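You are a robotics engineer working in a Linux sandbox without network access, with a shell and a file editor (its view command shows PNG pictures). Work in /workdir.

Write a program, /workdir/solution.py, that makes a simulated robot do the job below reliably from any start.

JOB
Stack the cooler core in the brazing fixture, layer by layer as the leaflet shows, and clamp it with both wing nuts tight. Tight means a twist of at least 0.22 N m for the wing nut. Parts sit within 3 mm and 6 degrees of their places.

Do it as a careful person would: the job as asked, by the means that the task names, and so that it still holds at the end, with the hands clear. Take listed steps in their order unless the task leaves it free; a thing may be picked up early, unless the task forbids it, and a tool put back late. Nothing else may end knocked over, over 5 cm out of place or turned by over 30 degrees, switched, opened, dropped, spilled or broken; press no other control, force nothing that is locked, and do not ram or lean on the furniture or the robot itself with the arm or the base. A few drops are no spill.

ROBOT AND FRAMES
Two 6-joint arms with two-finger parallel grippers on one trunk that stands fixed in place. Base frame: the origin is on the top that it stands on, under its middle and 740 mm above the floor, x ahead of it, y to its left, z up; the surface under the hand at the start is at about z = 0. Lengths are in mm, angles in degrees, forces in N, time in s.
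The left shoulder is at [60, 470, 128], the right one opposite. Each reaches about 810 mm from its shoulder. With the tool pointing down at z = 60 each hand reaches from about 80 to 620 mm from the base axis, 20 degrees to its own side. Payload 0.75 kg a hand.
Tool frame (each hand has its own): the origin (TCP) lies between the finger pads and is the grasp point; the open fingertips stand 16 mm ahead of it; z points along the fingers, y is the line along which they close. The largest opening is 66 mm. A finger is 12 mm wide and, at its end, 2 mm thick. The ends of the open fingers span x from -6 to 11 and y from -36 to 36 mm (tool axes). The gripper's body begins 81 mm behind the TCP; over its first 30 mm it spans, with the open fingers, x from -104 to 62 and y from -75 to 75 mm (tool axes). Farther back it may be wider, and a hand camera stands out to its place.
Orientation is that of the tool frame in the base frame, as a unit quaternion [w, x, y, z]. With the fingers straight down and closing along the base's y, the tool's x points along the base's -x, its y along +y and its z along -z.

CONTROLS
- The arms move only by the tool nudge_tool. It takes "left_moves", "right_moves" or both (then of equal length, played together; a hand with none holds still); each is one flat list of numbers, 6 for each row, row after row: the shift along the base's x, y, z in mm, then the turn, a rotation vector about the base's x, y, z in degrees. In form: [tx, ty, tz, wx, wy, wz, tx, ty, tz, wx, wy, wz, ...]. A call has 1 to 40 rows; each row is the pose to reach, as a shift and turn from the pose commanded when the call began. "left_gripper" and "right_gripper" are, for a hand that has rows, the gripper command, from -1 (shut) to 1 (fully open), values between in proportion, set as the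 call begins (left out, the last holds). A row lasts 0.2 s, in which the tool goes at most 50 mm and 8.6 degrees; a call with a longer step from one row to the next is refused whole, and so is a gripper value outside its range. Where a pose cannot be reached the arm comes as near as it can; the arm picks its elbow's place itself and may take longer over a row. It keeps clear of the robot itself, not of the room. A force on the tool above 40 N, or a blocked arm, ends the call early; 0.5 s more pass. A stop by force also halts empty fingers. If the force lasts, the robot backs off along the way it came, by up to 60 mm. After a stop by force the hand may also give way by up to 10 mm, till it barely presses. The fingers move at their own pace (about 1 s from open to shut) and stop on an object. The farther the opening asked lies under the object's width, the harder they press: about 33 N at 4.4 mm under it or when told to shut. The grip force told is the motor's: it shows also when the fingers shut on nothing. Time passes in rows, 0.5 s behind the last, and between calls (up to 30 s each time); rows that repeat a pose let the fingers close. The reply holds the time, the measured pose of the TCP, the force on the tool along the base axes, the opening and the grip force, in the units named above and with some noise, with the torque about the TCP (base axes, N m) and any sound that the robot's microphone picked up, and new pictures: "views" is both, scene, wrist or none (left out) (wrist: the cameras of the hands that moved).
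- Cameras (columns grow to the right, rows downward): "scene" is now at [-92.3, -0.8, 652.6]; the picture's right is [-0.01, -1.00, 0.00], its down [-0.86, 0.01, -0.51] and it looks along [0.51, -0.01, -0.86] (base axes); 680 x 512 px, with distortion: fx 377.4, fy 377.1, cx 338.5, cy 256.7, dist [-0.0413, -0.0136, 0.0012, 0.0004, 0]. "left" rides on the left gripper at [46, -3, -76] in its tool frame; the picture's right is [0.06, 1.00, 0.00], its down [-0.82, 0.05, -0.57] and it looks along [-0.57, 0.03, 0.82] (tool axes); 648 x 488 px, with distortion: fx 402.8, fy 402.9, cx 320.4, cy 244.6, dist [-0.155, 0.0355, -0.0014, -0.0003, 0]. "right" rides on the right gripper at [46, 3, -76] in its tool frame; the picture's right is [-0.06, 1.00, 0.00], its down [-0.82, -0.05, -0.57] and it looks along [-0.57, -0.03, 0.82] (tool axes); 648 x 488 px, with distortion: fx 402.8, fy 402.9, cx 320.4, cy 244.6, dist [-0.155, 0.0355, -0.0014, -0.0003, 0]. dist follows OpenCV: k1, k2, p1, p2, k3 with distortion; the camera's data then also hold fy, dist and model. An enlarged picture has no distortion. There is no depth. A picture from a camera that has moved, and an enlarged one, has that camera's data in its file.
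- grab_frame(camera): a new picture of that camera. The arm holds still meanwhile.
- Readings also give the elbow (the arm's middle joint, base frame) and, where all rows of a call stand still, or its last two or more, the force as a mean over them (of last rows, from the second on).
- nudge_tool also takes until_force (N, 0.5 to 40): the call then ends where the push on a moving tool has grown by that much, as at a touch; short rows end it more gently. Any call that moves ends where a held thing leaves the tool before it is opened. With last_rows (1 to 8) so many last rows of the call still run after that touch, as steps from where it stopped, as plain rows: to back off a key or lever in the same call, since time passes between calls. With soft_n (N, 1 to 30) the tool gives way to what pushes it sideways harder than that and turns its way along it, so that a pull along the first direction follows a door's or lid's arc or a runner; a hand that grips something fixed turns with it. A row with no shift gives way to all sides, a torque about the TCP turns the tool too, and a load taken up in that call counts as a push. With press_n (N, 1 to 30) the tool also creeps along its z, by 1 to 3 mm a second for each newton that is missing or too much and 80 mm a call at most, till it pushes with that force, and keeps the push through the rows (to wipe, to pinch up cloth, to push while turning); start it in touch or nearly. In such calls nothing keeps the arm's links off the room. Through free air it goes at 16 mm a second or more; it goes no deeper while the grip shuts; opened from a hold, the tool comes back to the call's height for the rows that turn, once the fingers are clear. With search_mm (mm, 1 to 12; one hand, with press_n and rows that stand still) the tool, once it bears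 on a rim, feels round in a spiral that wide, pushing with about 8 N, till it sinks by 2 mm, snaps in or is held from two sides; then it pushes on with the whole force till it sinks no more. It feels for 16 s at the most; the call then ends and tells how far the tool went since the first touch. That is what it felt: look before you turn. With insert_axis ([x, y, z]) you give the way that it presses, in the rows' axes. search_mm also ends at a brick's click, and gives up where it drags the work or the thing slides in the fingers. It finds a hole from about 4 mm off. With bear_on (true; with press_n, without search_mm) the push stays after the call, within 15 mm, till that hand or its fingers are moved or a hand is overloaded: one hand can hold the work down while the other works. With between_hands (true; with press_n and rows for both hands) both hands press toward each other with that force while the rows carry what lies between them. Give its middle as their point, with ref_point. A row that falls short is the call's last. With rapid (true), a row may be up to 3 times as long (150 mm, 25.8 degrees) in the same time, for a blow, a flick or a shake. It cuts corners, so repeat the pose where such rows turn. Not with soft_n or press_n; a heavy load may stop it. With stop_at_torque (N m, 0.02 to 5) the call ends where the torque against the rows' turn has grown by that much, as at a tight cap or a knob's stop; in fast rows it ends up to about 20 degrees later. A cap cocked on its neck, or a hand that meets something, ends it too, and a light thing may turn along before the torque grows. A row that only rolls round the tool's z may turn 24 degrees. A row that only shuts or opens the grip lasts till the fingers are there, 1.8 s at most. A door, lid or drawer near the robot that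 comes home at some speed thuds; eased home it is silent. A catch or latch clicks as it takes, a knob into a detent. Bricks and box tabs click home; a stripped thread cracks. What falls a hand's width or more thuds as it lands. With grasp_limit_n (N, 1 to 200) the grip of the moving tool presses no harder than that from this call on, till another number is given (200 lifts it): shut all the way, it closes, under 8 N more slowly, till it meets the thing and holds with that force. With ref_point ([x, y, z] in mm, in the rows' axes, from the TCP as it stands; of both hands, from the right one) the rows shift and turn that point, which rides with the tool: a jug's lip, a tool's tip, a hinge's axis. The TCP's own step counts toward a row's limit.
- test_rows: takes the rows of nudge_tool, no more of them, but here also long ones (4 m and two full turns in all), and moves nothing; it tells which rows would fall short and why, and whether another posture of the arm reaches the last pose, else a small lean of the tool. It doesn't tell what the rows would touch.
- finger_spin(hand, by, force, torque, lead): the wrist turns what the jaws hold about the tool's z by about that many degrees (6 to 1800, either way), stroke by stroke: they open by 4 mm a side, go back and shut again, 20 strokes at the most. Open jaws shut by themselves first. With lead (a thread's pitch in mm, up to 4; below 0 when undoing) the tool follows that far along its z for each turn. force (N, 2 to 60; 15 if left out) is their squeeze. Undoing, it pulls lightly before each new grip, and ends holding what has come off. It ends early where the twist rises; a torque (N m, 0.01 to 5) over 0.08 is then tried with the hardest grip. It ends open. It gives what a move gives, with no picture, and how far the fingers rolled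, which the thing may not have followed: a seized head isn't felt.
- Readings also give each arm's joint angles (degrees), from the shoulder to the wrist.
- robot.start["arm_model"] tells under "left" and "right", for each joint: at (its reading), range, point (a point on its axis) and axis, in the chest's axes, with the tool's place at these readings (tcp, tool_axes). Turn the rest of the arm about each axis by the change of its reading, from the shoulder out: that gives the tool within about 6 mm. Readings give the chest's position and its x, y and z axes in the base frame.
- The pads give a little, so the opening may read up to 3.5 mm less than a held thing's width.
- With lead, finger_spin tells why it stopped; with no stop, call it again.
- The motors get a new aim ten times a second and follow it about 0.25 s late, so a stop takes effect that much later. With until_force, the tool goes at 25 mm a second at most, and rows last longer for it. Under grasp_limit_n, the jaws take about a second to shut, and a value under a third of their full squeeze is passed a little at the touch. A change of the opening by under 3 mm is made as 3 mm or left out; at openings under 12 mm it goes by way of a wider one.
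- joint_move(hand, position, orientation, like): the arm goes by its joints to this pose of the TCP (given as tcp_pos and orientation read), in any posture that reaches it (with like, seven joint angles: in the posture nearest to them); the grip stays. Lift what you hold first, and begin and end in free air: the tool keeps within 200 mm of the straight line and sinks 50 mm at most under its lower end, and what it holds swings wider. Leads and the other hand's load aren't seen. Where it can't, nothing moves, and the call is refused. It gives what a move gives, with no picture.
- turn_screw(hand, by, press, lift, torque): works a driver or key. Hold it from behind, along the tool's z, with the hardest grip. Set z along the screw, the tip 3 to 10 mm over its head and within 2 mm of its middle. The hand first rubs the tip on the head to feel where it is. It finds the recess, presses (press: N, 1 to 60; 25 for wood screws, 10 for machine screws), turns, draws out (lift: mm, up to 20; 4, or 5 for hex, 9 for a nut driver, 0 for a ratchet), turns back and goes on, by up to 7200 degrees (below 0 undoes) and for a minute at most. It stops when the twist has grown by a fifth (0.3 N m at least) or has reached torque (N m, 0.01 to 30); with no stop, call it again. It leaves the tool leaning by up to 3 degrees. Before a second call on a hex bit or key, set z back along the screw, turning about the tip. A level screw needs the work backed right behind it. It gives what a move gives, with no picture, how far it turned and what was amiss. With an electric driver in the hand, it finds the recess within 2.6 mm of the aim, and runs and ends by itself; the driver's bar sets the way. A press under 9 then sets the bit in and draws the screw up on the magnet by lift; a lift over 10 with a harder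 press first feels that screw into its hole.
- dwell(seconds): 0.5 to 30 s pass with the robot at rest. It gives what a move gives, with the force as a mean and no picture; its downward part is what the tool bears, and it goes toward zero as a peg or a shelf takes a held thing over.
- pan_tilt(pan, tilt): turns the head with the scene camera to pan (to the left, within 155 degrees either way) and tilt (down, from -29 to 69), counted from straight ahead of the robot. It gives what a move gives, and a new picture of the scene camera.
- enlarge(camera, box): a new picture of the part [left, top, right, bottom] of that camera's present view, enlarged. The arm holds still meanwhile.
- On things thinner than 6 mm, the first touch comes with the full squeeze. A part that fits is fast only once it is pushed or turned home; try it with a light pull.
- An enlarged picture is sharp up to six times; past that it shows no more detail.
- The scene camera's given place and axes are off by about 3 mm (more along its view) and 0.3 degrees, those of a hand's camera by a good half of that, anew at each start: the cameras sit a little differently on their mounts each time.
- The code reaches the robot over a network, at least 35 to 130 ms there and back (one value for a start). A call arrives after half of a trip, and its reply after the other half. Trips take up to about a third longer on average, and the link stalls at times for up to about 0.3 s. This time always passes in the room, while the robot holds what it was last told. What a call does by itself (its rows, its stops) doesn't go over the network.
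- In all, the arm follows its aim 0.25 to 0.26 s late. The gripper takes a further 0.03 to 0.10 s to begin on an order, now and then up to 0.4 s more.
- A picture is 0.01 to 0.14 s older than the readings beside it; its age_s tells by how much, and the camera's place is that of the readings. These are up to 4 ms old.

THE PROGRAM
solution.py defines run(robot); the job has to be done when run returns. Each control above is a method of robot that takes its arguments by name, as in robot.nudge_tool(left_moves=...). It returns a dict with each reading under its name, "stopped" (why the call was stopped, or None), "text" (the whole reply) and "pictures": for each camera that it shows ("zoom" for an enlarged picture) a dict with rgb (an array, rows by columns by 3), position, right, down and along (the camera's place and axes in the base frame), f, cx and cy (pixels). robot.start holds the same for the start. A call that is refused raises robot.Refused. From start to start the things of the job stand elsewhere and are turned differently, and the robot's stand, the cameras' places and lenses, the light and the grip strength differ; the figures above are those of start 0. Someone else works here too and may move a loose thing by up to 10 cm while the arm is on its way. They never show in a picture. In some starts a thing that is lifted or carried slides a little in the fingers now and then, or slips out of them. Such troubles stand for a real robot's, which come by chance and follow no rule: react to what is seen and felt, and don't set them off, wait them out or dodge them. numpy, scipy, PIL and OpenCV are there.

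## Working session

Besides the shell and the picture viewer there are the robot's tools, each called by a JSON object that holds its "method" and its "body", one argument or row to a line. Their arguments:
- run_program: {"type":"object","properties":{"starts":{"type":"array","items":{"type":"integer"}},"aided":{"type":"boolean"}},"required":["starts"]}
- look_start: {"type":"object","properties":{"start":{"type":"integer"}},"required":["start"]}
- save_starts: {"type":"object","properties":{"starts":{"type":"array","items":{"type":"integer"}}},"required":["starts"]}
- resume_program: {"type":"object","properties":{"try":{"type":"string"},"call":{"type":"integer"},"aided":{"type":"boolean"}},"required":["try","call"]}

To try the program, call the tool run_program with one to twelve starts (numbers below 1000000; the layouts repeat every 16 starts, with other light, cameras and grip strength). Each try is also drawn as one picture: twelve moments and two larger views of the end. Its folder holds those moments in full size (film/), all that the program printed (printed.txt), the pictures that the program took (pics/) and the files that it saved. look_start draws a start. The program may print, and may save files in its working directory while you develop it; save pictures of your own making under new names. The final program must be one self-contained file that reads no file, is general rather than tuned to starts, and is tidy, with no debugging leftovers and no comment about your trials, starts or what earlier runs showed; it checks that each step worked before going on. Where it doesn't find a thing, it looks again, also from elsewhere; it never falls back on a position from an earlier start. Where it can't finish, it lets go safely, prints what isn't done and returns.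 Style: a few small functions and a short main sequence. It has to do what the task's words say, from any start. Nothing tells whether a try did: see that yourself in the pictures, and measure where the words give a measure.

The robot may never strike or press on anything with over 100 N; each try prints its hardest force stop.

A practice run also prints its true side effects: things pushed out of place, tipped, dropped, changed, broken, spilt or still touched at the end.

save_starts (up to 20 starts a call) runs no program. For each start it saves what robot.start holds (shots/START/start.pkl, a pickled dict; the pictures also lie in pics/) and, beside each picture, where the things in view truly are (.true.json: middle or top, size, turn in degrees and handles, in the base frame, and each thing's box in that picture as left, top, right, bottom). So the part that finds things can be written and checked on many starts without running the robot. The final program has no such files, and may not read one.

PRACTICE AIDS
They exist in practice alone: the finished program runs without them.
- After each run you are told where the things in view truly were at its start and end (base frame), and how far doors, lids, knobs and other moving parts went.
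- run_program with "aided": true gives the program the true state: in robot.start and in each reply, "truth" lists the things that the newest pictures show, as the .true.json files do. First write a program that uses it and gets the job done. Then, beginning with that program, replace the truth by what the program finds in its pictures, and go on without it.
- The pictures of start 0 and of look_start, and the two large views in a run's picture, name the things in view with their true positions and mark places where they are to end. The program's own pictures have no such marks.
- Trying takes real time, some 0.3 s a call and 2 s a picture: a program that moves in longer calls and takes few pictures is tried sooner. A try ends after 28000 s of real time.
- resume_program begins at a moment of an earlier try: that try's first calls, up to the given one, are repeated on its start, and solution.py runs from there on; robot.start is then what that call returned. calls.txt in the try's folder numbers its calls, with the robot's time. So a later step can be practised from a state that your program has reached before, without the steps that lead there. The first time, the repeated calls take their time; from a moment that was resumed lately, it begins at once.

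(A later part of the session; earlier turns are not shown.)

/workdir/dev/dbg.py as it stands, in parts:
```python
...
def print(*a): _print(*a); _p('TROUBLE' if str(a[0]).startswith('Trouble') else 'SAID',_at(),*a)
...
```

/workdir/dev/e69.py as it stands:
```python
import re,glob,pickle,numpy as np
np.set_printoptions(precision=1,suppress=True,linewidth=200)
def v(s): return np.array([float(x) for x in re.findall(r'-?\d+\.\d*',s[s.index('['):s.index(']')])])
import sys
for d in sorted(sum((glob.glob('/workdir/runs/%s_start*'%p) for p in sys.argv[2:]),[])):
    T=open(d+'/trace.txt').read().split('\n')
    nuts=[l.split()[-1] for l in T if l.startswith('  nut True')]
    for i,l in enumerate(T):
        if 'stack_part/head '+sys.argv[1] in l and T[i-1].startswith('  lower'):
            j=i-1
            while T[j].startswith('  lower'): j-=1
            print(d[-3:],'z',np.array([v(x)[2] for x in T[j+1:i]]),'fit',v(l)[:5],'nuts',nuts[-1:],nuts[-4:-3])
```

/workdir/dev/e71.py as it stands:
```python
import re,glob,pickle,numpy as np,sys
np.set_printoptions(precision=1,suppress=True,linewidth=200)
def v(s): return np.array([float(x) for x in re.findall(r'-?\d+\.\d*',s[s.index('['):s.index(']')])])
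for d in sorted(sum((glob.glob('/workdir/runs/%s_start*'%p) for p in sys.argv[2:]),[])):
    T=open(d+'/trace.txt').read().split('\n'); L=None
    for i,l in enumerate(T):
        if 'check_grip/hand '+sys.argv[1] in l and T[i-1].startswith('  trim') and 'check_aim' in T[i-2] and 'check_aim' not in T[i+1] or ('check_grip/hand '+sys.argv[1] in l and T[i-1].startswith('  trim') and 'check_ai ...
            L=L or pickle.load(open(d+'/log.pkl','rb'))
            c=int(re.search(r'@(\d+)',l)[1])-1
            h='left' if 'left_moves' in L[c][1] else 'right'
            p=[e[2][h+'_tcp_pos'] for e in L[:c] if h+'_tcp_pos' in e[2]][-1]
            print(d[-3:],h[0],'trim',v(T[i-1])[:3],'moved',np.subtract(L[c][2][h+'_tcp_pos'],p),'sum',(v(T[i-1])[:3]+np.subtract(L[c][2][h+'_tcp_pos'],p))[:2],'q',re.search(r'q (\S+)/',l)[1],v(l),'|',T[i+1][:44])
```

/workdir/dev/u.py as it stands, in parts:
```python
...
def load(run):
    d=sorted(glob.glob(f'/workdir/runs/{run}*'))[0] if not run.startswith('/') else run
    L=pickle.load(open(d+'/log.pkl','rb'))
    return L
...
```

{"method": "run_program", "body": {
  "starts": [312,313,314,315,316,317,318,319,320,321,322,323]
}}

```text
start 312: the program ran to its end; ended at 2094 s after 1030 calls; force stops 0; side effects: none; picture: runs/065_start312/film.png
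truly, at the start (base frame, mm): thick side plate middle [487.0, -229.0, 15.0], turned -92.0 degrees; short bar middle [482.0, -388.0, 5.0], turned -148.0 degrees; short bar middle [434.0, -110.0, 5.0], turned 81.0 degrees; wide fin middle [315.0, 281.0, 5.0], turned -73.0 degrees; thin parting sheet middle [402.0, -226.0, 13.0], turned -92.0 degrees; long bar middle [556.0, 219.0, 5.0], turned 117.0 degrees; long bar middle [457.0, 337.0, 5.0], turned 82.0 degrees; narrow fin middle [407.0, 281.0, 5.0], turned -91.0 degrees; thin parting sheet middle [317.0, -224.0, 13.0], turned -92.0 degrees; short bar middle [441.0, 161.0, 5.0], turned -134.0 degrees; short bar middle [272.0, 179.0, 5.0], turned -108.0 degrees; wide fin middle [184.0, 280.0, 5.0], turned 83.0 degrees; thick side plate middle [232.0, -221.0, 15.0], turned -92.0 degrees; graphite block middle [380.0, 39.0, 5.0], turned -104.0 degrees; pressure bar middle [549.0, -18.0, 5.0], turned -122.0 degrees; wing nut middle [224.0, -364.0, 10.0], turned -129.0 degrees
truly, at the end (base frame, mm): thick side plate middle [260.0, 21.0, 52.0], turned 90.0 degrees; wide fin middle [261.0, 20.0, 44.0], turned 90.0 degrees; thin parting sheet middle [261.0, 21.0, 39.0], turned 90.0 degrees; long bar middle [239.0, 21.0, 33.0], turned -90.0 degrees; long bar middle [283.0, 20.0, 33.0], turned -90.0 degrees; narrow fin middle [262.0, 21.0, 33.0], turned 90.0 degrees; thin parting sheet middle [260.0, 21.0, 27.0], turned 90.0 degrees; short bar middle [261.0, 96.0, 44.0], turned 90.0 degrees; short bar middle [262.0, 94.0, 22.0], turned -90.0 degrees; wide fin middle [261.0, 19.0, 22.0], turned -90.0 degrees; thick side plate middle [260.0, 21.0, 14.0], turned 90.0 degrees; graphite block middle [260.0, 21.0,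 59.0], turned 90.0 degrees; pressure bar middle [260.0, 21.0, 69.0], turned -90.0 degrees; wing nut middle [261.0, 106.0, 84.0], turned -122.0 degrees; wing nut middle [260.0, -64.0, 85.0], turned -104.0 degrees; short threaded boss middle [245.0, 490.0, 12.0], turned 0.0 degrees
Trouble: the long bar is not where it was.
The core is stacked and both wing nuts are tight.
calls 1031 real 2117 s

start 313: the program ran to its end; ended at 1940 s after 948 calls; force stops 0; side effects: none; picture: runs/065_start313/film.png
truly, at the start (base frame, mm): thick side plate middle [502.0, -165.0, 15.0], turned -90.0 degrees; short bar middle [370.0, -323.0, 5.0], turned -151.0 degrees; short bar middle [112.0, -254.0, 5.0], turned 74.0 degrees; wide fin middle [294.0, 353.0, 5.0], turned -100.0 degrees; thin parting sheet middle [417.0, -165.0, 13.0], turned -90.0 degrees; long bar middle [531.0, 308.0, 5.0], turned 85.0 degrees; long bar middle [411.0, 198.0, 5.0], turned 179.0 degrees; narrow fin middle [407.0, 337.0, 5.0], turned -80.0 degrees; thin parting sheet middle [332.0, -165.0, 13.0], turned -90.0 degrees; short bar middle [396.0, -53.0, 5.0], turned 151.0 degrees; short bar middle [141.0, 202.0, 5.0], turned -82.0 degrees; wide fin middle [66.0, 301.0, 5.0], turned -68.0 degrees; thick side plate middle [247.0, -165.0, 15.0], turned -90.0 degrees; graphite block middle [406.0, 91.0, 5.0], turned -98.0 degrees; pressure bar middle [540.0, 60.0, 5.0], turned 72.0 degrees; wing nut middle [305.0, -392.0, 10.0], turned -2.0 degrees
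truly, at the end (base frame, mm): thick side plate middle [260.0, 70.0, 52.0], turned 90.0 degrees; short bar middle [260.0, 146.0, 45.0], turned -90.0 degrees; wide fin middle [261.0, 69.0, 45.0], turned 90.0 degrees; thin parting sheet middle [260.0, 70.0, 39.0], turned 90.0 degrees; long bar middle [238.0, 70.0, 33.0], turned 90.0 degrees; thin parting sheet middle [260.0, 70.0, 28.0], turned 90.0 degrees; short bar middle [261.0, 146.0, 22.0], turned -90.0 degrees; wide fin middle [261.0, 70.0, 22.0], turned -90.0 degrees; thick side plate middle [261.0, 70.0, 14.0], turned 90.0 degrees; graphite block middle [260.0, 71.0, 60.0], turned 90.0 degrees; pressure bar middle [260.0, 70.0, 70.0], turned 90.0 degrees; wing nut middle [260.0, -14.0, 85.0], turned -105.0 degrees; wing nut middle [260.0, 155.0, 85.0], turned 12.0 degrees; short threaded boss middle [245.0, 540.0, 12.0], turned 0.0 degrees; star knob middle [320.0, 540.0, 14.0], turned 0.0 degrees; foot plate middle [245.0, 622.0, 8.0], turned -90.0 degrees
The core is stacked and both wing nuts are tight.
calls 949 real 1990 s

start 314: the program ran to its end; ended at 1925 s after 931 calls; force stops 0; side effects: none; picture: runs/065_start314/film.png
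truly, at the start (base frame, mm): thick side plate middle [391.0, -152.0, 15.0], turned -92.0 degrees; short bar middle [155.0, -358.0, 5.0], turned 15.0 degrees; short bar middle [399.0, -284.0, 5.0], turned -165.0 degrees; wide fin middle [316.0, 278.0, 5.0], turned -104.0 degrees; thin parting sheet middle [306.0, -149.0, 13.0], turned -92.0 degrees; long bar middle [541.0, 395.0, 5.0], turned -69.0 degrees; long bar middle [457.0, 334.0, 5.0], turned -99.0 degrees; narrow fin middle [400.0, 299.0, 5.0], turned -87.0 degrees; thin parting sheet middle [221.0, -145.0, 13.0], turned -92.0 degrees; short bar middle [122.0, 61.0, 5.0], turned -168.0 degrees; short bar middle [335.0, 51.0, 5.0], turned 172.0 degrees; wide fin middle [116.0, 239.0, 5.0], turned 90.0 degrees; thick side plate middle [136.0, -142.0, 15.0], turned -92.0 degrees; graphite block middle [468.0, 72.0, 5.0], turned -98.0 degrees; pressure bar middle [573.0, 118.0, 5.0], turned -107.0 degrees; wing nut middle [474.0, -243.0, 10.0], turned 26.0 degrees
truly, at the end (base frame, mm): thick side plate middle [260.0, 70.0, 52.0], turned 90.0 degrees; short bar middle [261.0, 145.0, 45.0], turned -90.0 degrees; wide fin middle [261.0, 69.0, 45.0], turned 90.0 degrees; thin parting sheet middle [260.0, 70.0, 39.0], turned 90.0 degrees; long bar middle [283.0, 69.0, 33.0], turned 90.0 degrees; long bar middle [237.0, 70.0, 33.0], turned 90.0 degrees; narrow fin middle [261.0, 70.0, 33.0], turned 90.0 degrees; thin parting sheet middle [260.0, 70.0, 28.0], turned 90.0 degrees; short bar middle [260.0, 144.0, 22.0], turned -90.0 degrees; wide fin middle [261.0, 69.0, 22.0], turned -90.0 degrees; thick side plate middle [260.0, 70.0, 14.0], turned 90.0 degrees; graphite block middle [261.0, 70.0, 60.0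], turned 90.0 degrees; pressure bar middle [260.0, 69.0, 70.0], turned -90.0 degrees; wing nut middle [260.0, -15.0, 85.0], turned -111.0 degrees; wing nut middle [260.0, 155.0, 85.0], turned -105.0 degrees; short threaded boss middle [245.0, 540.0, 12.0], turned 0.0 degrees
The core is stacked and both wing nuts are tight.
calls 932 real 1924 s

start 315: the program ran to its end; ended at 1975 s after 996 calls; force stops 0; side effects: none; picture: runs/065_start315/film.png
truly, at the start (base frame, mm): thick side plate middle [354.0, -220.0, 15.0], turned -86.0 degrees; short bar middle [359.0, -371.0, 5.0], turned 180.0 degrees; short bar middle [559.0, -326.0, 5.0], turned -86.0 degrees; wide fin middle [285.0, 252.0, 5.0], turned -87.0 degrees; thin parting sheet middle [269.0, -225.0, 13.0], turned -86.0 degrees; long bar middle [562.0, 333.0, 5.0], turned 157.0 degrees; long bar middle [538.0, 132.0, 5.0], turned 113.0 degrees; narrow fin middle [374.0, 231.0, 5.0], turned -94.0 degrees; thin parting sheet middle [184.0, -231.0, 13.0], turned -86.0 degrees; short bar middle [200.0, 191.0, 5.0], turned 147.0 degrees; short bar middle [300.0, -7.0, 5.0], turned 144.0 degrees; wide fin middle [56.0, 289.0, 5.0], turned 174.0 degrees; thick side plate middle [99.0, -237.0, 15.0], turned -86.0 degrees; graphite block middle [373.0, 20.0, 5.0], turned -90.0 degrees; pressure bar middle [444.0, 94.0, 5.0], turned -83.0 degrees; wing nut middle [193.0, -382.0, 10.0], turned 163.0 degrees
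truly, at the end (base frame, mm): thick side plate middle [210.0, 21.0, 52.0], turned 90.0 degrees; short bar middle [212.0, -55.0, 45.0], turned -91.0 degrees; wide fin middle [209.0, 19.0, 22.0], turned 90.0 degrees; thin parting sheet middle [210.0, 21.0, 39.0], turned 90.0 degrees; long bar middle [233.0, 19.0, 33.0], turned -90.0 degrees; long bar middle [188.0, 21.0, 33.0], turned -90.0 degrees; narrow fin middle [211.0, 20.0, 33.0], turned 90.0 degrees; thin parting sheet middle [210.0, 20.0, 28.0], turned 90.0 degrees; short bar middle [211.0, 95.0, 45.0], turned 89.0 degrees; short bar middle [209.0, 96.0, 22.0], turned -90.0 degrees; wide fin middle [210.0, 20.0, 45.0], turned 90.0 degrees; thick side plate middle [210.0, 21.0, 14.0], turned 90.0 degrees; graphite block middle [210.0, 20.0, 60.0], turned 90.0 degrees; pressure bar middle [209.0, 20.0, 70.0], turned 90.0 degrees; wing nut middle [210.0, 105.0, 85.0], turned 47.0 degrees; wing nut middle [210.0, -64.0, 85.0], turned -98.0 degrees
Trouble: the long bar slipped out of the left hand.
The core is stacked and both wing nuts are tight.
calls 997 real 2025 s

start 316: the program ran to its end; ended at 1892 s after 894 calls; force stops 0; side effects: none; picture: runs/065_start316/film.png
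truly, at the start (base frame, mm): thick side plate middle [491.0, -172.0, 15.0], turned -91.0 degrees; short bar middle [175.0, -158.0, 5.0], turned -7.0 degrees; short bar middle [126.0, 37.0, 5.0], turned 29.0 degrees; wide fin middle [318.0, 317.0, 5.0], turned 86.0 degrees; thin parting sheet middle [406.0, -170.0, 13.0], turned -91.0 degrees; long bar middle [509.0, 402.0, 5.0], turned 130.0 degrees; long bar middle [450.0, 218.0, 5.0], turned -85.0 degrees; narrow fin middle [397.0, 250.0, 5.0], turned -89.0 degrees; thin parting sheet middle [321.0, -168.0, 13.0], turned -91.0 degrees; short bar middle [570.0, 261.0, 5.0], turned -158.0 degrees; short bar middle [538.0, 133.0, 5.0], turned -120.0 degrees; wide fin middle [135.0, 275.0, 5.0], turned 80.0 degrees; thick side plate middle [236.0, -165.0, 15.0], turned -91.0 degrees; graphite block middle [463.0, 28.0, 5.0], turned 89.0 degrees; pressure bar middle [586.0, -17.0, 5.0], turned 102.0 degrees; wing nut middle [320.0, -303.0, 10.0], turned 37.0 degrees
truly, at the end (base frame, mm): thick side plate middle [261.0, 71.0, 52.0], turned 90.0 degrees; wide fin middle [261.0, 70.0, 45.0], turned -90.0 degrees; thin parting sheet middle [261.0, 70.0, 39.0], turned 90.0 degrees; long bar middle [238.0, 70.0, 33.0], turned -90.0 degrees; thin parting sheet middle [261.0, 71.0, 28.0], turned 90.0 degrees; short bar middle [261.0, 145.0, 22.0], turned 90.0 degrees; short bar middle [260.0, 146.0, 45.0], turned -90.0 degrees; wide fin middle [261.0, 69.0, 22.0], turned -90.0 degrees; thick side plate middle [260.0, 70.0, 14.0], turned 90.0 degrees; graphite block middle [260.0, 70.0, 60.0], turned -91.0 degrees; pressure bar middle [260.0, 69.0, 70.0], turned -90.0 degrees; wing nut middle [260.0, 155.0, 85.0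], turned -179.0 degrees; wing nut middle [260.0, -15.0, 85.0], turned 14.0 degrees; short threaded boss middle [245.0, 540.0, 12.0], turned 0.0 degrees; star knob middle [320.0, 540.0, 14.0], turned 0.0 degrees; foot plate middle [245.0, 622.0, 8.0], turned -90.0 degrees
The core is stacked and both wing nuts are tight.
calls 895 real 1950 s

start 317: the program ran to its end; ended at 2084 s after 1080 calls; force stops 0; side effects: none; picture: runs/065_start317/film.png
truly, at the start (base frame, mm): thick side plate middle [491.0, -207.0, 15.0], turned -84.0 degrees; short bar middle [556.0, -165.0, 5.0], turned -180.0 degrees; short bar middle [47.0, -151.0, 5.0], turned 20.0 degrees; wide fin middle [351.0, 287.0, 5.0], turned -80.0 degrees; thin parting sheet middle [406.0, -217.0, 13.0], turned -84.0 degrees; long bar middle [501.0, -38.0, 5.0], turned 42.0 degrees; long bar middle [163.0, 214.0, 5.0], turned 0.0 degrees; narrow fin middle [458.0, 313.0, 5.0], turned 89.0 degrees; thin parting sheet middle [322.0, -226.0, 13.0], turned -84.0 degrees; short bar middle [183.0, 115.0, 5.0], turned 9.0 degrees; short bar middle [220.0, 261.0, 5.0], turned 103.0 degrees; wide fin middle [150.0, 351.0, 5.0], turned 4.0 degrees; thick side plate middle [237.0, -236.0, 15.0], turned -84.0 degrees; graphite block middle [375.0, -15.0, 5.0], turned -85.0 degrees; pressure bar middle [434.0, 174.0, 5.0], turned 177.0 degrees; wing nut middle [374.0, -386.0, 10.0], turned -146.0 degrees
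truly, at the end (base frame, mm): thick side plate middle [261.0, 71.0, 52.0], turned 90.0 degrees; short bar middle [260.0, 145.0, 45.0], turned -90.0 degrees; wide fin middle [260.0, 69.0, 22.0], turned 90.0 degrees; thin parting sheet middle [260.0, 71.0, 28.0], turned 90.0 degrees; long bar middle [239.0, 72.0, 33.0], turned 90.0 degrees; long bar middle [282.0, 70.0, 33.0], turned -90.0 degrees; narrow fin middle [261.0, 70.0, 33.0], turned -90.0 degrees; thin parting sheet middle [261.0, 71.0, 39.0], turned 90.0 degrees; short bar middle [260.0, 144.0, 22.0], turned -90.0 degrees; wide fin middle [260.0, 69.0, 45.0], turned -90.0 degrees; thick side plate middle [260.0, 70.0, 14.0], turned 90.0 degrees; graphite block middle [261.0, 70.0, 60.0], turned 90.0 degrees; pressure bar middle [260.0, 70.0, 70.0], turned -90.0 degrees; wing nut middle [260.0, -15.0, 85.0], turned 25.0 degrees; wing nut middle [260.0, 155.0, 85.0], turned -146.0 degrees; short threaded boss middle [245.0, 540.0, 12.0], turned 0.0 degrees
The core is stacked and both wing nuts are tight.
calls 1081 real 2145 s

start 318: the program ran to its end; ended at 1956 s after 969 calls; force stops 0; side effects: none; picture: runs/065_start318/film.png
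truly, at the start (base frame, mm): thick side plate middle [396.0, -228.0, 15.0], turned -93.0 degrees; short bar middle [328.0, -391.0, 5.0], turned -34.0 degrees; short bar middle [483.0, -202.0, 5.0], turned 57.0 degrees; wide fin middle [332.0, 305.0, 5.0], turned -90.0 degrees; thin parting sheet middle [311.0, -223.0, 13.0], turned -93.0 degrees; long bar middle [573.0, 386.0, 5.0], turned -137.0 degrees; long bar middle [547.0, 96.0, 5.0], turned 101.0 degrees; narrow fin middle [415.0, 333.0, 5.0], turned -78.0 degrees; thin parting sheet middle [226.0, -219.0, 13.0], turned -93.0 degrees; short bar middle [352.0, 175.0, 5.0], turned -111.0 degrees; short bar middle [431.0, 143.0, 5.0], turned -81.0 degrees; wide fin middle [197.0, 330.0, 5.0], turned -2.0 degrees; thick side plate middle [141.0, -214.0, 15.0], turned -93.0 degrees; graphite block middle [388.0, 31.0, 5.0], turned 89.0 degrees; pressure bar middle [494.0, 82.0, 5.0], turned -88.0 degrees; wing nut middle [467.0, -306.0, 10.0], turned -64.0 degrees
truly, at the end (base frame, mm): thick side plate middle [260.0, 70.0, 52.0], turned 90.0 degrees; short bar middle [260.0, 145.0, 45.0], turned -90.0 degrees; wide fin middle [261.0, 69.0, 22.0], turned -90.0 degrees; thin parting sheet middle [260.0, 69.0, 39.0], turned 90.0 degrees; long bar middle [283.0, 71.0, 33.0], turned 90.0 degrees; long bar middle [238.0, 69.0, 33.0], turned -90.0 degrees; narrow fin middle [262.0, 69.0, 33.0], turned 90.0 degrees; thin parting sheet middle [261.0, 71.0, 28.0], turned 90.0 degrees; short bar middle [260.0, 145.0, 22.0], turned -90.0 degrees; wide fin middle [261.0, 69.0, 45.0], turned 90.0 degrees; thick side plate middle [261.0, 70.0, 14.0], turned 90.0 degrees; graphite block middle [260.0, 71.0, 60.0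], turned -90.0 degrees; pressure bar middle [260.0, 69.0, 70.0], turned -90.0 degrees; wing nut middle [260.0, -15.0, 85.0], turned -95.0 degrees; wing nut middle [260.0, 155.0, 85.0], turned 71.0 degrees; short threaded boss middle [245.0, 540.0, 12.0], turned 0.0 degrees
Trouble: the wide fin is not where it was.
The core is stacked and both wing nuts are tight.
calls 970 real 1982 s

start 319: the program ran to its end; ended at 2238 s after 1102 calls; force stops 0; side effects: none; picture: runs/065_start319/film.png
truly, at the start (base frame, mm): thick side plate middle [519.0, -190.0, 15.0], turned -94.0 degrees; short bar middle [361.0, -51.0, 5.0], turned 115.0 degrees; short bar middle [281.0, -290.0, 5.0], turned 108.0 degrees; wide fin middle [315.0, 344.0, 5.0], turned -82.0 degrees; thin parting sheet middle [434.0, -184.0, 13.0], turned -94.0 degrees; long bar middle [571.0, 311.0, 5.0], turned -79.0 degrees; long bar middle [505.0, 340.0, 5.0], turned 83.0 degrees; narrow fin middle [415.0, 262.0, 5.0], turned -88.0 degrees; thin parting sheet middle [349.0, -179.0, 13.0], turned -94.0 degrees; short bar middle [502.0, -13.0, 5.0], turned -110.0 degrees; short bar middle [429.0, -60.0, 5.0], turned 58.0 degrees; wide fin middle [128.0, 288.0, 5.0], turned 70.0 degrees; thick side plate middle [264.0, -173.0, 15.0], turned -94.0 degrees; graphite block middle [423.0, 62.0, 5.0], turned -91.0 degrees; pressure bar middle [587.0, 100.0, 5.0], turned -96.0 degrees; wing nut middle [479.0, -307.0, 10.0], turned 94.0 degrees
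truly, at the end (base frame, mm): thick side plate middle [260.0, 70.0, 52.0], turned 89.0 degrees; short bar middle [260.0, 145.0, 22.0], turned 90.0 degrees; wide fin middle [261.0, 69.0, 45.0], turned 90.0 degrees; thin parting sheet middle [259.0, 70.0, 39.0], turned -90.0 degrees; long bar middle [239.0, 69.0, 33.0], turned 90.0 degrees; thin parting sheet middle [260.0, 70.0, 28.0], turned 90.0 degrees; short bar middle [259.0, 145.0, 45.0], turned -90.0 degrees; wide fin middle [261.0, 69.0, 22.0], turned -90.0 degrees; thick side plate middle [260.0, 70.0, 14.0], turned 90.0 degrees; graphite block middle [259.0, 69.0, 60.0], turned 90.0 degrees; pressure bar middle [261.0, 69.0, 70.0], turned -90.0 degrees; wing nut middle [260.0, 155.0, 85.0], turned -172.0 degrees; wing nut middle [260.0, -15.0, 85.0], turned 21.0 degrees; short threaded boss middle [245.0, 540.0, 12.0], turned 0.0 degrees; star knob middle [320.0, 540.0, 14.0], turned 0.0 degrees; foot plate middle [245.0, 622.0, 8.0], turned -90.0 degrees
Trouble: the right hand met something 8 mm too early.
The core is stacked and both wing nuts are tight.
calls 1103 real 2259 s

start 320: the program ran to its end; ended at 2064 s after 1007 calls; force stops 0; side effects: none; picture: runs/065_start320/film.png
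truly, at the start (base frame, mm): thick side plate middle [502.0, -165.0, 15.0], turned -90.0 degrees; short bar middle [570.0, -140.0, 5.0], turned 46.0 degrees; short bar middle [128.0, -176.0, 5.0], turned -37.0 degrees; wide fin middle [321.0, 310.0, 5.0], turned -93.0 degrees; thin parting sheet middle [417.0, -165.0, 13.0], turned -90.0 degrees; long bar middle [513.0, 241.0, 5.0], turned -87.0 degrees; long bar middle [474.0, 468.0, 5.0], turned 2.0 degrees; narrow fin middle [423.0, 344.0, 5.0], turned -109.0 degrees; thin parting sheet middle [332.0, -165.0, 13.0], turned -90.0 degrees; short bar middle [260.0, 240.0, 5.0], turned 16.0 degrees; short bar middle [414.0, 182.0, 5.0], turned -53.0 degrees; wide fin middle [119.0, 282.0, 5.0], turned -96.0 degrees; thick side plate middle [247.0, -165.0, 15.0], turned -90.0 degrees; graphite block middle [404.0, 48.0, 5.0], turned -90.0 degrees; pressure bar middle [499.0, 44.0, 5.0], turned -80.0 degrees; wing nut middle [387.0, -440.0, 10.0], turned 47.0 degrees
truly, at the end (base frame, mm): thick side plate middle [261.0, 71.0, 52.0], turned 90.0 degrees; short bar middle [260.0, 146.0, 45.0], turned 90.0 degrees; wide fin middle [261.0, 70.0, 45.0], turned 90.0 degrees; thin parting sheet middle [260.0, 71.0, 39.0], turned 90.0 degrees; long bar middle [238.0, 70.0, 33.0], turned 90.0 degrees; short bar middle [261.0, 146.0, 22.0], turned 90.0 degrees; wide fin middle [261.0, 70.0, 22.0], turned 90.0 degrees; thick side plate middle [261.0, 71.0, 14.0], turned 90.0 degrees; graphite block middle [260.0, 70.0, 60.0], turned 90.0 degrees; pressure bar middle [260.0, 70.0, 70.0], turned 90.0 degrees; wing nut middle [260.0, 155.0, 85.0], turned -174.0 degrees; wing nut middle [261.0, -14.0, 85.0], turned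 17.0 degrees; short threaded boss middle [245.0, 540.0, 12.0], turned 0.0 degrees; star knob middle [320.0, 540.0, 14.0], turned 0.0 degrees; foot plate middle [245.0, 622.0, 8.0], turned -90.0 degrees; tank lid middle [330.0, 630.0, 6.0], turned -90.0 degrees
Trouble: the narrow fin is not where it was.
The core is stacked and both wing nuts are tight.
calls 1008 real 2078 s

start 321: the program ran to its end; ended at 2033 s after 977 calls; force stops 0; side effects: none; picture: runs/065_start321/film.png
truly, at the start (base frame, mm): thick side plate middle [452.0, -215.0, 15.0], turned -90.0 degrees; short bar middle [378.0, -417.0, 5.0], turned 61.0 degrees; short bar middle [297.0, -396.0, 5.0], turned -128.0 degrees; wide fin middle [288.0, 302.0, 5.0], turned -83.0 degrees; thin parting sheet middle [367.0, -215.0, 13.0], turned -90.0 degrees; long bar middle [519.0, 333.0, 5.0], turned -152.0 degrees; long bar middle [438.0, 163.0, 5.0], turned -90.0 degrees; narrow fin middle [378.0, 288.0, 5.0], turned -94.0 degrees; thin parting sheet middle [282.0, -215.0, 13.0], turned -90.0 degrees; short bar middle [477.0, -94.0, 5.0], turned 65.0 degrees; short bar middle [400.0, -62.0, 5.0], turned 101.0 degrees; wide fin middle [145.0, 271.0, 5.0], turned -171.0 degrees; thick side plate middle [197.0, -215.0, 15.0], turned -90.0 degrees; graphite block middle [359.0, 52.0, 5.0], turned -80.0 degrees; pressure bar middle [505.0, 88.0, 5.0], turned 110.0 degrees; wing nut middle [431.0, -340.0, 10.0], turned 50.0 degrees
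truly, at the end (base frame, mm): thick side plate middle [209.0, 19.0, 52.0], turned 90.0 degrees; short bar middle [210.0, 95.0, 45.0], turned 90.0 degrees; wide fin middle [210.0, 19.0, 45.0], turned 90.0 degrees; thin parting sheet middle [209.0, 21.0, 39.0], turned 90.0 degrees; long bar middle [188.0, 20.0, 33.0], turned 90.0 degrees; thin parting sheet middle [209.0, 21.0, 28.0], turned 90.0 degrees; short bar middle [210.0, 96.0, 22.0], turned 90.0 degrees; wide fin middle [210.0, 19.0, 22.0], turned 90.0 degrees; thick side plate middle [209.0, 21.0, 14.0], turned 90.0 degrees; graphite block middle [210.0, 20.0, 60.0], turned 90.0 degrees; pressure bar middle [210.0, 20.0, 70.0], turned -90.0 degrees; wing nut middle [210.0, -65.0, 85.0], turned -117.0 degrees; wing nut middle [210.0, 105.0, 85.0], turned -167.0 degrees; star knob middle [270.0, 490.0, 14.0], turned 0.0 degrees; short threaded boss middle [195.0, 490.0, 12.0], turned 0.0 degrees; foot plate middle [195.0, 572.0, 8.0], turned -90.0 degrees
Trouble: the wing nut is not where it was.
The core is stacked and both wing nuts are tight.
calls 978 real 2087 s

start 322: the program ran to its end; ended at 1902 s after 967 calls; force stops 0; side effects: none; picture: runs/065_start322/film.png
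truly, at the start (base frame, mm): thick side plate middle [504.0, -233.0, 15.0], turned -85.0 degrees; short bar middle [78.0, -349.0, 5.0], turned -14.0 degrees; short bar middle [286.0, -401.0, 5.0], turned 139.0 degrees; wide fin middle [323.0, 276.0, 5.0], turned 95.0 degrees; thin parting sheet middle [420.0, -241.0, 13.0], turned -85.0 degrees; long bar middle [592.0, 223.0, 5.0], turned -108.0 degrees; long bar middle [181.0, 284.0, 5.0], turned -125.0 degrees; narrow fin middle [440.0, 222.0, 5.0], turned -87.0 degrees; thin parting sheet middle [335.0, -249.0, 13.0], turned -85.0 degrees; short bar middle [339.0, 13.0, 5.0], turned 19.0 degrees; short bar middle [555.0, 58.0, 5.0], turned 111.0 degrees; wide fin middle [93.0, 117.0, 5.0], turned 9.0 degrees; thick side plate middle [250.0, -256.0, 15.0], turned -85.0 degrees; graphite block middle [436.0, -19.0, 5.0], turned -62.0 degrees; pressure bar middle [111.0, -77.0, 5.0], turned 91.0 degrees; wing nut middle [454.0, -361.0, 10.0], turned -150.0 degrees
truly, at the end (base frame, mm): thick side plate middle [261.0, -30.0, 52.0], turned 90.0 degrees; wide fin middle [259.0, -30.0, 45.0], turned -90.0 degrees; thin parting sheet middle [261.0, -29.0, 39.0], turned 90.0 degrees; long bar middle [238.0, -30.0, 33.0], turned -90.0 degrees; short bar middle [260.0, 44.0, 22.0], turned 90.0 degrees; short bar middle [259.0, 45.0, 45.0], turned 90.0 degrees; wide fin middle [261.0, -31.0, 22.0], turned -90.0 degrees; thick side plate middle [261.0, -30.0, 14.0], turned 90.0 degrees; graphite block middle [261.0, -29.0, 60.0], turned -90.0 degrees; pressure bar middle [260.0, -30.0, 70.0], turned -90.0 degrees; wing nut middle [260.0, -115.0, 85.0], turned 74.0 degrees; wing nut middle [260.0, 55.0, 85.0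], turned -161.0 degrees; foot plate middle [245.0, 522.0, 8.0], turned -90.0 degrees; short threaded boss middle [245.0, 440.0, 12.0], turned 0.0 degrees; star knob middle [320.0, 440.0, 14.0], turned 0.0 degrees; tank lid middle [330.0, 530.0, 6.0], turned -90.0 degrees
The core is stacked and both wing nuts are tight.
calls 968 real 1971 s

start 323: the program ran to its end; ended at 2019 s after 966 calls; force stops 0; side effects: none; picture: runs/065_start323/film.png
truly, at the start (base frame, mm): thick side plate middle [535.0, -147.0, 15.0], turned -82.0 degrees; short bar middle [478.0, -330.0, 5.0], turned -129.0 degrees; short bar middle [281.0, -352.0, 5.0], turned -155.0 degrees; wide fin middle [423.0, 132.0, 5.0], turned -98.0 degrees; thin parting sheet middle [451.0, -159.0, 13.0], turned -82.0 degrees; long bar middle [493.0, 300.0, 5.0], turned 95.0 degrees; long bar middle [460.0, 305.0, 5.0], turned -90.0 degrees; narrow fin middle [352.0, 362.0, 5.0], turned 35.0 degrees; thin parting sheet middle [367.0, -172.0, 13.0], turned -82.0 degrees; short bar middle [183.0, -302.0, 5.0], turned -87.0 degrees; short bar middle [381.0, -21.0, 5.0], turned -84.0 degrees; wide fin middle [106.0, 304.0, 5.0], turned 134.0 degrees; thick side plate middle [283.0, -185.0, 15.0], turned -82.0 degrees; graphite block middle [555.0, 159.0, 5.0], turned 88.0 degrees; pressure bar middle [496.0, 70.0, 5.0], turned -90.0 degrees; wing nut middle [361.0, -308.0, 10.0], turned -4.0 degrees
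truly, at the end (base frame, mm): thick side plate middle [259.0, 69.0, 52.0], turned -90.0 degrees; wide fin middle [260.0, 69.0, 22.0], turned 90.0 degrees; thin parting sheet middle [260.0, 71.0, 39.0], turned 90.0 degrees; long bar middle [282.0, 70.0, 33.0], turned -90.0 degrees; long bar middle [237.0, 71.0, 33.0], turned 90.0 degrees; thin parting sheet middle [259.0, 70.0, 28.0], turned 90.0 degrees; short bar middle [261.0, 145.0, 45.0], turned 90.0 degrees; short bar middle [261.0, 146.0, 22.0], turned -90.0 degrees; wide fin middle [260.0, 69.0, 45.0], turned 90.0 degrees; thick side plate middle [259.0, 69.0, 14.0], turned 90.0 degrees; graphite block middle [259.0, 71.0, 60.0], turned 90.0 degrees; pressure bar middle [260.0, 70.0, 70.0], turned -90.0 degrees; wing nut middle [260.0, 155.0, 85.0], turned -105.0 degrees; wing nut middle [259.0, -15.0, 85.0], turned 11.0 degrees; short threaded boss middle [245.0, 540.0, 12.0], turned 0.0 degrees; star knob middle [320.0, 540.0, 14.0], turned 0.0 degrees
Trouble: the short bar is not where it was.
The core is stacked and both wing nuts are tight.
calls 967 real 2031 s
```

```bash
cd /workdir/dev; python3 e69.py "pressure bar" 065; python3 e71.py "wing nut" 065 | cut -c1-150 | awk '$0 !~ /lower z8/'; grep -B12 -A8 "TROUBLE" ../runs/065_start319/trace.txt | cut -c1-150; for s in 312 313 314 315 316 317 318 319 320 321 322 323; do echo $s $(awk '/== tighten/{if(m!="")printf "%s ",m; m=0} /spin.*Tz/{if($4>m)m=$4} END{print m}' ../runs/065_start$s/trace.txt); done
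```

```text
312 z [0.7] fit [-1.5  0.2  0.2  0.9 -0.1] nuts ['74.9'] ['75.1']
313 z [1.6] fit [ 0.1 -0.1 -1.6 -1.3  0.1] nuts ['75.8'] ['75.9']
314 z [-0.8] fit [ 0.4  0.1 -1.4 -1.  -0.1] nuts ['75.4'] ['75.2']
315 z [-0.1] fit [ 0.6 -0.3 -1.7 -1.1 -0.1] nuts ['75.7'] ['74.7']
316 z [0.4] fit [ 0.2  0.1 -1.4 -1.2  0.1] nuts ['75.6'] ['76.0']
317 z [-0.1] fit [-0.3  0.1 -1.6 -1.4  0.5] nuts ['75.2'] ['75.1']
318 z [-0.4] fit [ 0.5  0.  -1.  -1.1  0.1] nuts ['76.0'] ['75.6']
319 z [-0.2] fit [ 1.   0.4  0.1 -0.6 -0.1] nuts ['75.6'] ['74.6']
320 z [-0.3] fit [-0.2 -0.1 -1.5 -1.4  0. ] nuts ['75.5'] ['75.6']
321 z [0.3] fit [ 0.2  0.  -0.7 -1.2  0.1] nuts ['78.0'] ['76.1']
322 z [0.5] fit [ 0.7  0.2 -0.   0.6  0.6] nuts ['75.2'] ['75.0']
323 z [0.6] fit [ 0.3  0.1 -1.2 -0.6  0.5] nuts ['75.4'] ['73.7']
  fit 91 @426 take_bearings q 0.92/502 s 0.85 x [ 0.3  0.1  0.1  0.  -0.1  0.1]
  lower z35 [-1.2  1.   0.6  0.1 -0.1  0.3] @427
  fit 92 @428 look_at/hand thin sheet q 1.00/136 s 0.99 x [-0.   0.1 -0.1 -0.  -0.  -0. ]
  top 13.4
  lower z5 [-0.8  1.1  1.   0.1 -0.1  0.1] @430
  trim z6 [ 0.1  0.   0.2  0.  -0.1  0.2] @431
 took gap 53.0 force 17.5 @432 t820
  fit 93 @439 check_grip/hand thin sheet q 1.00/151 s 0.99 x [ 0.5  0.   0.3  0.   0.  -0.1]
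  trim z100 [-0.8  0.9 -2.8  0.2 -0.  -0.1] @444
  fit 94 @445 check_grip/hand thin sheet q 1.00/151 s 0.99 x [ 0.1  0.   0.  -0.   0.1 -0. ]
  fit 95 @446 check_aim/head thin sheet q 0.95/154 s 0.93 x [ 0.3  1.5  0.6  0.   0.1 -0.1]
  trim z99 [-0.6  1.3  4.7  0.4 -0.4 -0.1] @450
TROUBLE @452 t858 Trouble: the right hand met something 8 mm too early.
  lower z36 [ 0.5  2.7  2.2  0.2 -0.4 -0.2] @459
  lower z6 [-0.4  1.7  2.  -0.   0.   0. ] @461
survey @477 t898 missing []
== thin sheet @477 t898
 take right thin sheet [ 432.8 -179.4   12. ] yaw 87 hold [ 0.   0.  -6.6] lean 5 cost 0.6  to [258.2  72.5  49.3] @477 t898
  fit 96 @480 take_bearings q 0.92/404 s 0.81 x [-0.   0.1  0.1 -0.  -0.1  0. ]
  lower z35 [-2.4  0.2  1.6  0.  -0.   0.1] @481
  fit 97 @482 look_at/hand thin sheet q 1.00/134 s 0.98 x [-0.3  1.1 -0.1  0.  -0.1  0.1]
312 0.34 0.42 0.57 0.14
313 0.28 0.42 0.44 0.16
314 0.25 0.36 0.50 0.09
315 0.30 0.41 0.17 0.08
316 0.24 0.40 0.42 0.65
317 0.19 0.39 0.14 0.08
318 0.28 0.43 0.07 0.17
319 0.15 0.40 0.08 0.12
320 0.30 0.37 0.43 0.47
321 0.36 0.49 0.58 0.14
322 0.21 0.38 0.44 0.14
323 0.28 0.43 0.43 0.07
```

View /workdir/runs/065_start312/film.png

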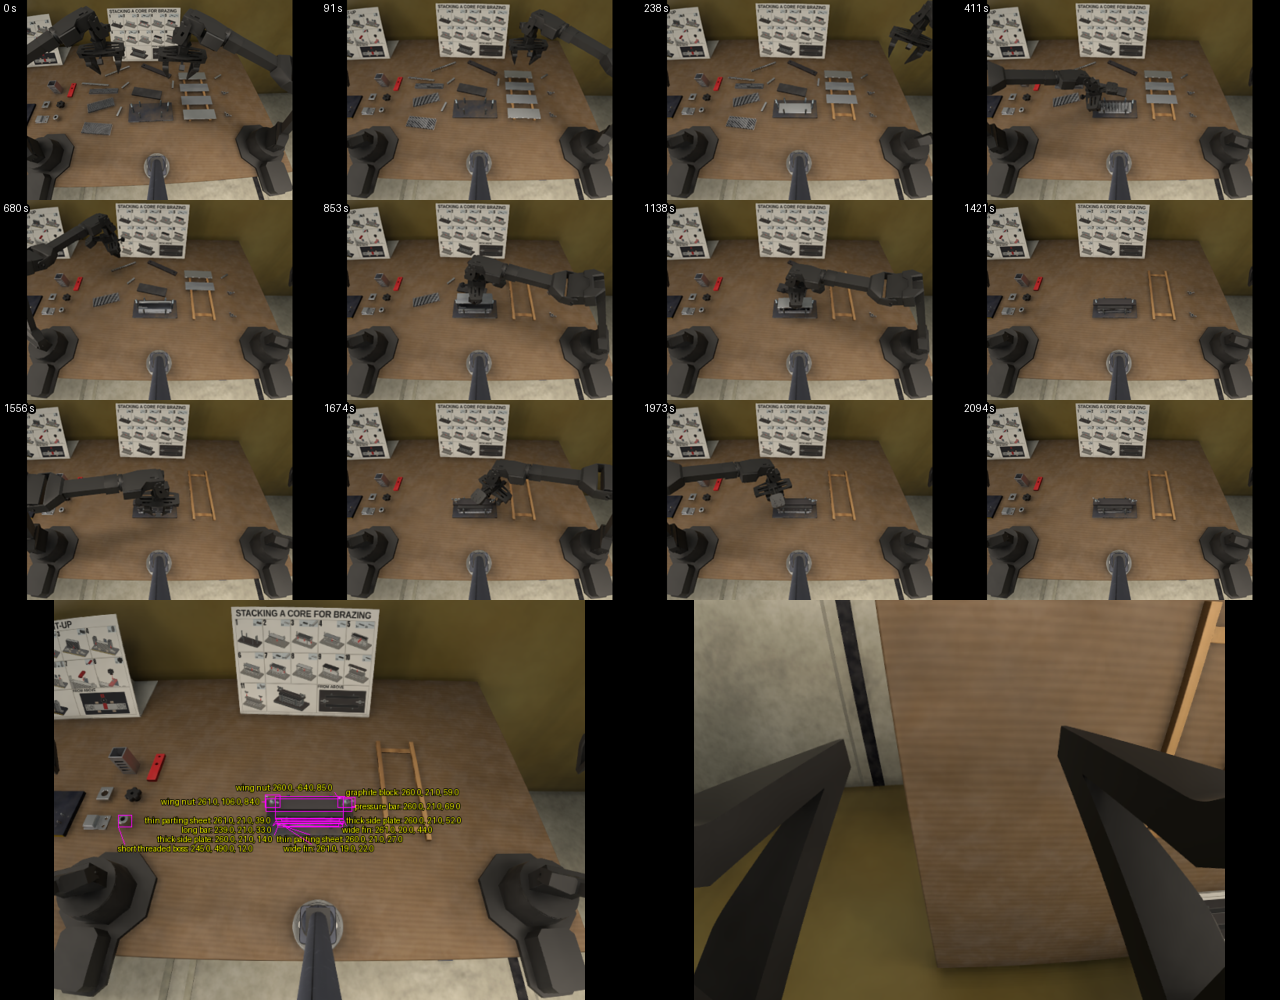

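```bash
cd /workdir/runs; for s in 318 319; do awk '/== tighten/{c++} c>=3' 065_start$s/trace.txt | grep -v "fit \|trim\|lower" | cut -c1-230; echo; done
```

```text
== tighten @919 t1852
  nut True z 76.1
  nut True z 75.5
  spin -12/-12 Tz 0.00 gap 18.6 [259.8 -15.2  96.5] @932
  spin -4/-4 Tz 0.03 gap 18.6 [259.8 -15.2  96.5] @933
  spin 4/4 Tz 0.01 gap 18.6 [259.8 -15.3  96.5] @934
  spin 12/12 Tz 0.04 gap 18.6 [259.7 -15.4  96.5] @935
  spin 20/20 Tz 0.05 gap 18.9 [260.7 -15.7  96.4] @936
  @937 nudge_tool stopped: stopped in row 8 (right hand): the torque grew by the amount asked; the commanded pose is now the measured one stopped in row 8 (right hand): the torque grew by the amount asked; the commanded pose is no
  spin 26/28 Tz 0.07 gap 20.0 [261.4 -15.2  96.3] @937
  spin -18/-19 Tz -0.02 gap 54.1 [262.8 -15.4  95.9] @938
  nut True z 75.6
== tighten @942 t1900
  nut True z 76.6
  nut True z 76.1
  spin 55/55 Tz 0.04 gap 20.0 [259.5 153.5  96.1] @955
  spin 63/63 Tz 0.01 gap 20.0 [259.5 153.3  96.3] @956
  spin 71/71 Tz 0.02 gap 20.0 [259.6 153.2  96.5] @957
  spin 79/79 Tz 0.01 gap 20.0 [259.7 153.2  96.8] @958
  spin 87/87 Tz 0.02 gap 20.2 [259.5 153.   96.9] @959
  @960 nudge_tool stopped: stopped in row 8 (left hand): the torque grew by the amount asked; the commanded pose is now the measured one stopped in row 8 (left hand): the torque grew by the amount asked; the commanded pose is now 
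  spin 93/95 Tz 0.17 gap 20.9 [258.1 152.8  97. ] @960
  spin 49/48 Tz -0.04 gap 53.8 [257.7 152.9  97.1] @961
  nut True z 76.0
SAID @969 t1956 The core is stacked and both wing nuts are tight.

== tighten @1051 t2129
  nut True z 75.9
  nut True z 74.7
  spin 52/52 Tz -0.04 gap 21.1 [257.9 -11.9  95.7] @1065
  spin 60/60 Tz 0.03 gap 21.1 [257.9 -12.   95.8] @1066
  spin 68/68 Tz 0.00 gap 21.1 [257.9 -12.1  95.8] @1067
  spin 76/76 Tz 0.00 gap 21.1 [257.9 -12.1  95.9] @1068
  spin 84/84 Tz 0.04 gap 18.5 [259.  -12.8  95.3] @1069
  @1070 nudge_tool stopped: stopped in row 8 (right hand): the torque grew by the amount asked; the commanded pose is now the measured one stopped in row 8 (right hand): the torque grew by the amount asked; the commanded pose is n
  spin 89/92 Tz 0.08 gap 19.2 [259.3 -13.1  94.5] @1070
  spin 44/44 Tz -0.03 gap 54.0 [259.9 -13.8  94.4] @1071
  nut True z 74.6
== tighten @1075 t2182
  nut True z 76.0
  nut True z 75.5
  spin -60/-60 Tz 0.02 gap 21.1 [257.2 157.4  94.4] @1088
  spin -52/-52 Tz 0.00 gap 21.1 [257.8 156.9  94.6] @1089
  spin -44/-44 Tz 0.00 gap 21.1 [257.3 157.6  94.8] @1090
  spin -36/-36 Tz -0.02 gap 21.1 [257.4 157.3  95.1] @1091
  spin -28/-28 Tz 0.12 gap 19.7 [257.2 156.5  95.6] @1092
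  @1093 nudge_tool stopped: stopped in row 8 (left hand): the torque grew by the amount asked; the commanded pose is now the measured one stopped in row 8 (left hand): the torque grew by the amount asked; the commanded pose is now
  spin -22/-20 Tz 0.12 gap 21.1 [258.  155.6  95.5] @1093
  spin -67/-67 Tz -0.03 gap 54.0 [258.1 155.8  95.5] @1094
  nut True z 75.6
SAID @1102 t2238 The core is stacked and both wing nuts are tight.
```

```bash
cd /workdir/runs; grep "FIXTURE MOVED" 062_start*/trace.txt 065_start*/trace.txt | cut -c1-120; for s in 312 316 317; do awk '/== tighten/{c++} c>=1' 065_start$s/trace.txt | awk '/== tighten/{printf "\n T:"} /spin.*Tz/{if($4>0.045)printf " %s(%s)",$4,$2} /torque grew/{printf " STOP"}' | cut -c1-900; echo; done
```

```text
062_start310/trace.txt:  FIXTURE MOVED [ 1.8  0.2 -0.   0.  -0.   0. ]
065_start312/trace.txt:  FIXTURE MOVED [-0.9  0.7  0.  -0.  -0.  -0.3]

 T: 0.06(150/150) 0.05(149/150) 0.05(149/150) 0.06(150/150) 0.06(150/150) 0.07(149/150) STOP 0.21(15/16) 0.34(22/23)
 T: 0.10(150/150) 0.05(150/150) 0.07(150/150) 0.05(150/150) 0.10(149/150) 0.06(150/150) 0.06(150/150) 0.07(150/150) STOP 0.17(54/55) 0.21(62/62) 0.24(70/70) 0.30(78/78) 0.26(86/86) 0.30(93/94) 0.36(101/101) 0.42(109/109)
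 T: 0.34(24/25) 0.57(31/32)
 T: STOP 0.14(107/109)


 T: 0.06(149/150) 0.06(150/150) 0.06(149/150) 0.08(149/150) 0.06(150/150) STOP 0.16(82/83) 0.24(90/90)
 T: 0.08(149/150) 0.07(149/150) 0.05(149/150) 0.05(149/150) 0.07(149/150) 0.09(149/150) 0.07(149/150) STOP 0.10(118/120) 0.15(126/126) 0.27(134/134) 0.28(142/142) 0.33(149/150) 0.40(157/157)
 T: 0.05(53/53) 0.26(92/93) 0.42(99/100)
 T: 0.19(-23/-23) 0.44(-16/-15) 0.65(-9/-8)


 T: 0.05(150/150) 0.06(149/150) 0.05(149/150) 0.07(149/150) 0.06(149/150) 0.06(150/150) 0.07(149/150) 0.07(149/150) 0.10(149/150) STOP 0.12(80/81) 0.19(88/88)
 T: 0.08(150/150) 0.07(150/150) 0.05(150/150) 0.07(150/150) 0.07(149/150) 0.08(149/150) 0.06(149/150) 0.06(150/150) 0.07(150/150) STOP 0.19(106/107) 0.25(113/114) 0.34(121/121) 0.39(129/129)
 T: 0.05(57/57) STOP 0.14(87/89)
 T: STOP 0.08(128/131)
```

```bash
cd /workdir; python3 - <<'EOF'
import pickle
L=pickle.load(open('/workdir/runs/064_start301/log.pkl','rb'))
for l in L:
    if 'truth' in l[2]:
        T=[u for u in l[2]['truth'] if 'nut' in u['name'] or 'fixture' in u['name']]
        if T: print(T); break
EOF
cat runs/065_start319/printed.txt; ls runs | tr '\n' ' ' | sed 's/_start/:/g' | cut -c1-2500
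```

```text
[{'name': 'wing nut', 'centre': [374.0, -386.0, 10.0], 'size': [40.0, 17.0, 20.0], 'yaw': -146.0, 'tilt': 0, 'foot_top_z': [0.0, 20.0]}]
Trouble: the right hand met something 8 mm too early.
The core is stacked and both wing nuts are tight.
calls 1103 real 2259 s
002:0 003:0 004:0 004:1 004:2 004:3 004:4 004:5 004:6 004:7 005:10 005:11 005:12 005:13 005:14 005:15 005:8 005:9 006:0 007:0 008:16 008:21 009:3 010:3 010:4 011:0 011:7 012:0 012:7 013:7 014:7 015:7 016:0 016:7 017:7 018:7 019:7 020:7 021:7 022:7 023:7 024:7 025:7 026:7 027:7 028:32 028:33 028:34 028:35 028:36 028:37 029:100 029:101 029:102 029:103 030:48 030:53 031:53 032:66 032:67 032:69 032:70 032:74 032:76 032:78 032:79 033:69 034:70 035:208 035:209 035:210 035:211 035:212 035:213 035:214 035:215 035:216 035:217 035:218 035:219 036:219 037:213 038:216 039:220 039:221 039:222 039:223 039:224 039:225 039:226 039:227 039:228 039:229 039:230 039:231 040:221 041:221 042:221 043:212 043:220 043:221 043:223 043:226 043:229 043:230 043:231 044:230 045:240 045:241 045:242 045:243 045:244 045:245 045:246 045:247 045:248 045:249 045:250 045:251 046:246 047:243 048:252 048:253 048:254 048:255 048:256 048:257 048:258 048:259 048:260 048:261 048:262 048:263 049:252 049:255 050:252 050:257 051:252 051:257 052:264 052:265 052:266 052:267 052:268 052:269 052:270 052:271 052:272 052:273 052:274 052:275 053:269 054:269 055:269 056:269 057:276 057:277 057:278 057:279 057:280 057:281 057:282 057:283 057:284 057:285 057:286 057:287 058:288 058:289 058:290 058:291 058:292 058:293 058:294 058:295 058:296 058:297 058:298 058:299 059:296 060:296 061:296 062:300 062:301 062:302 062:303 062:304 062:305 062:306 062:307 062:308 062:309 062:310 062:311 063:276 063:281 063:303 063:305 064:301 065:312 065:313 065:314 065:315 065:316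 065:317 065:318 065:319 065:320 065:321 065:322 065:323 
```

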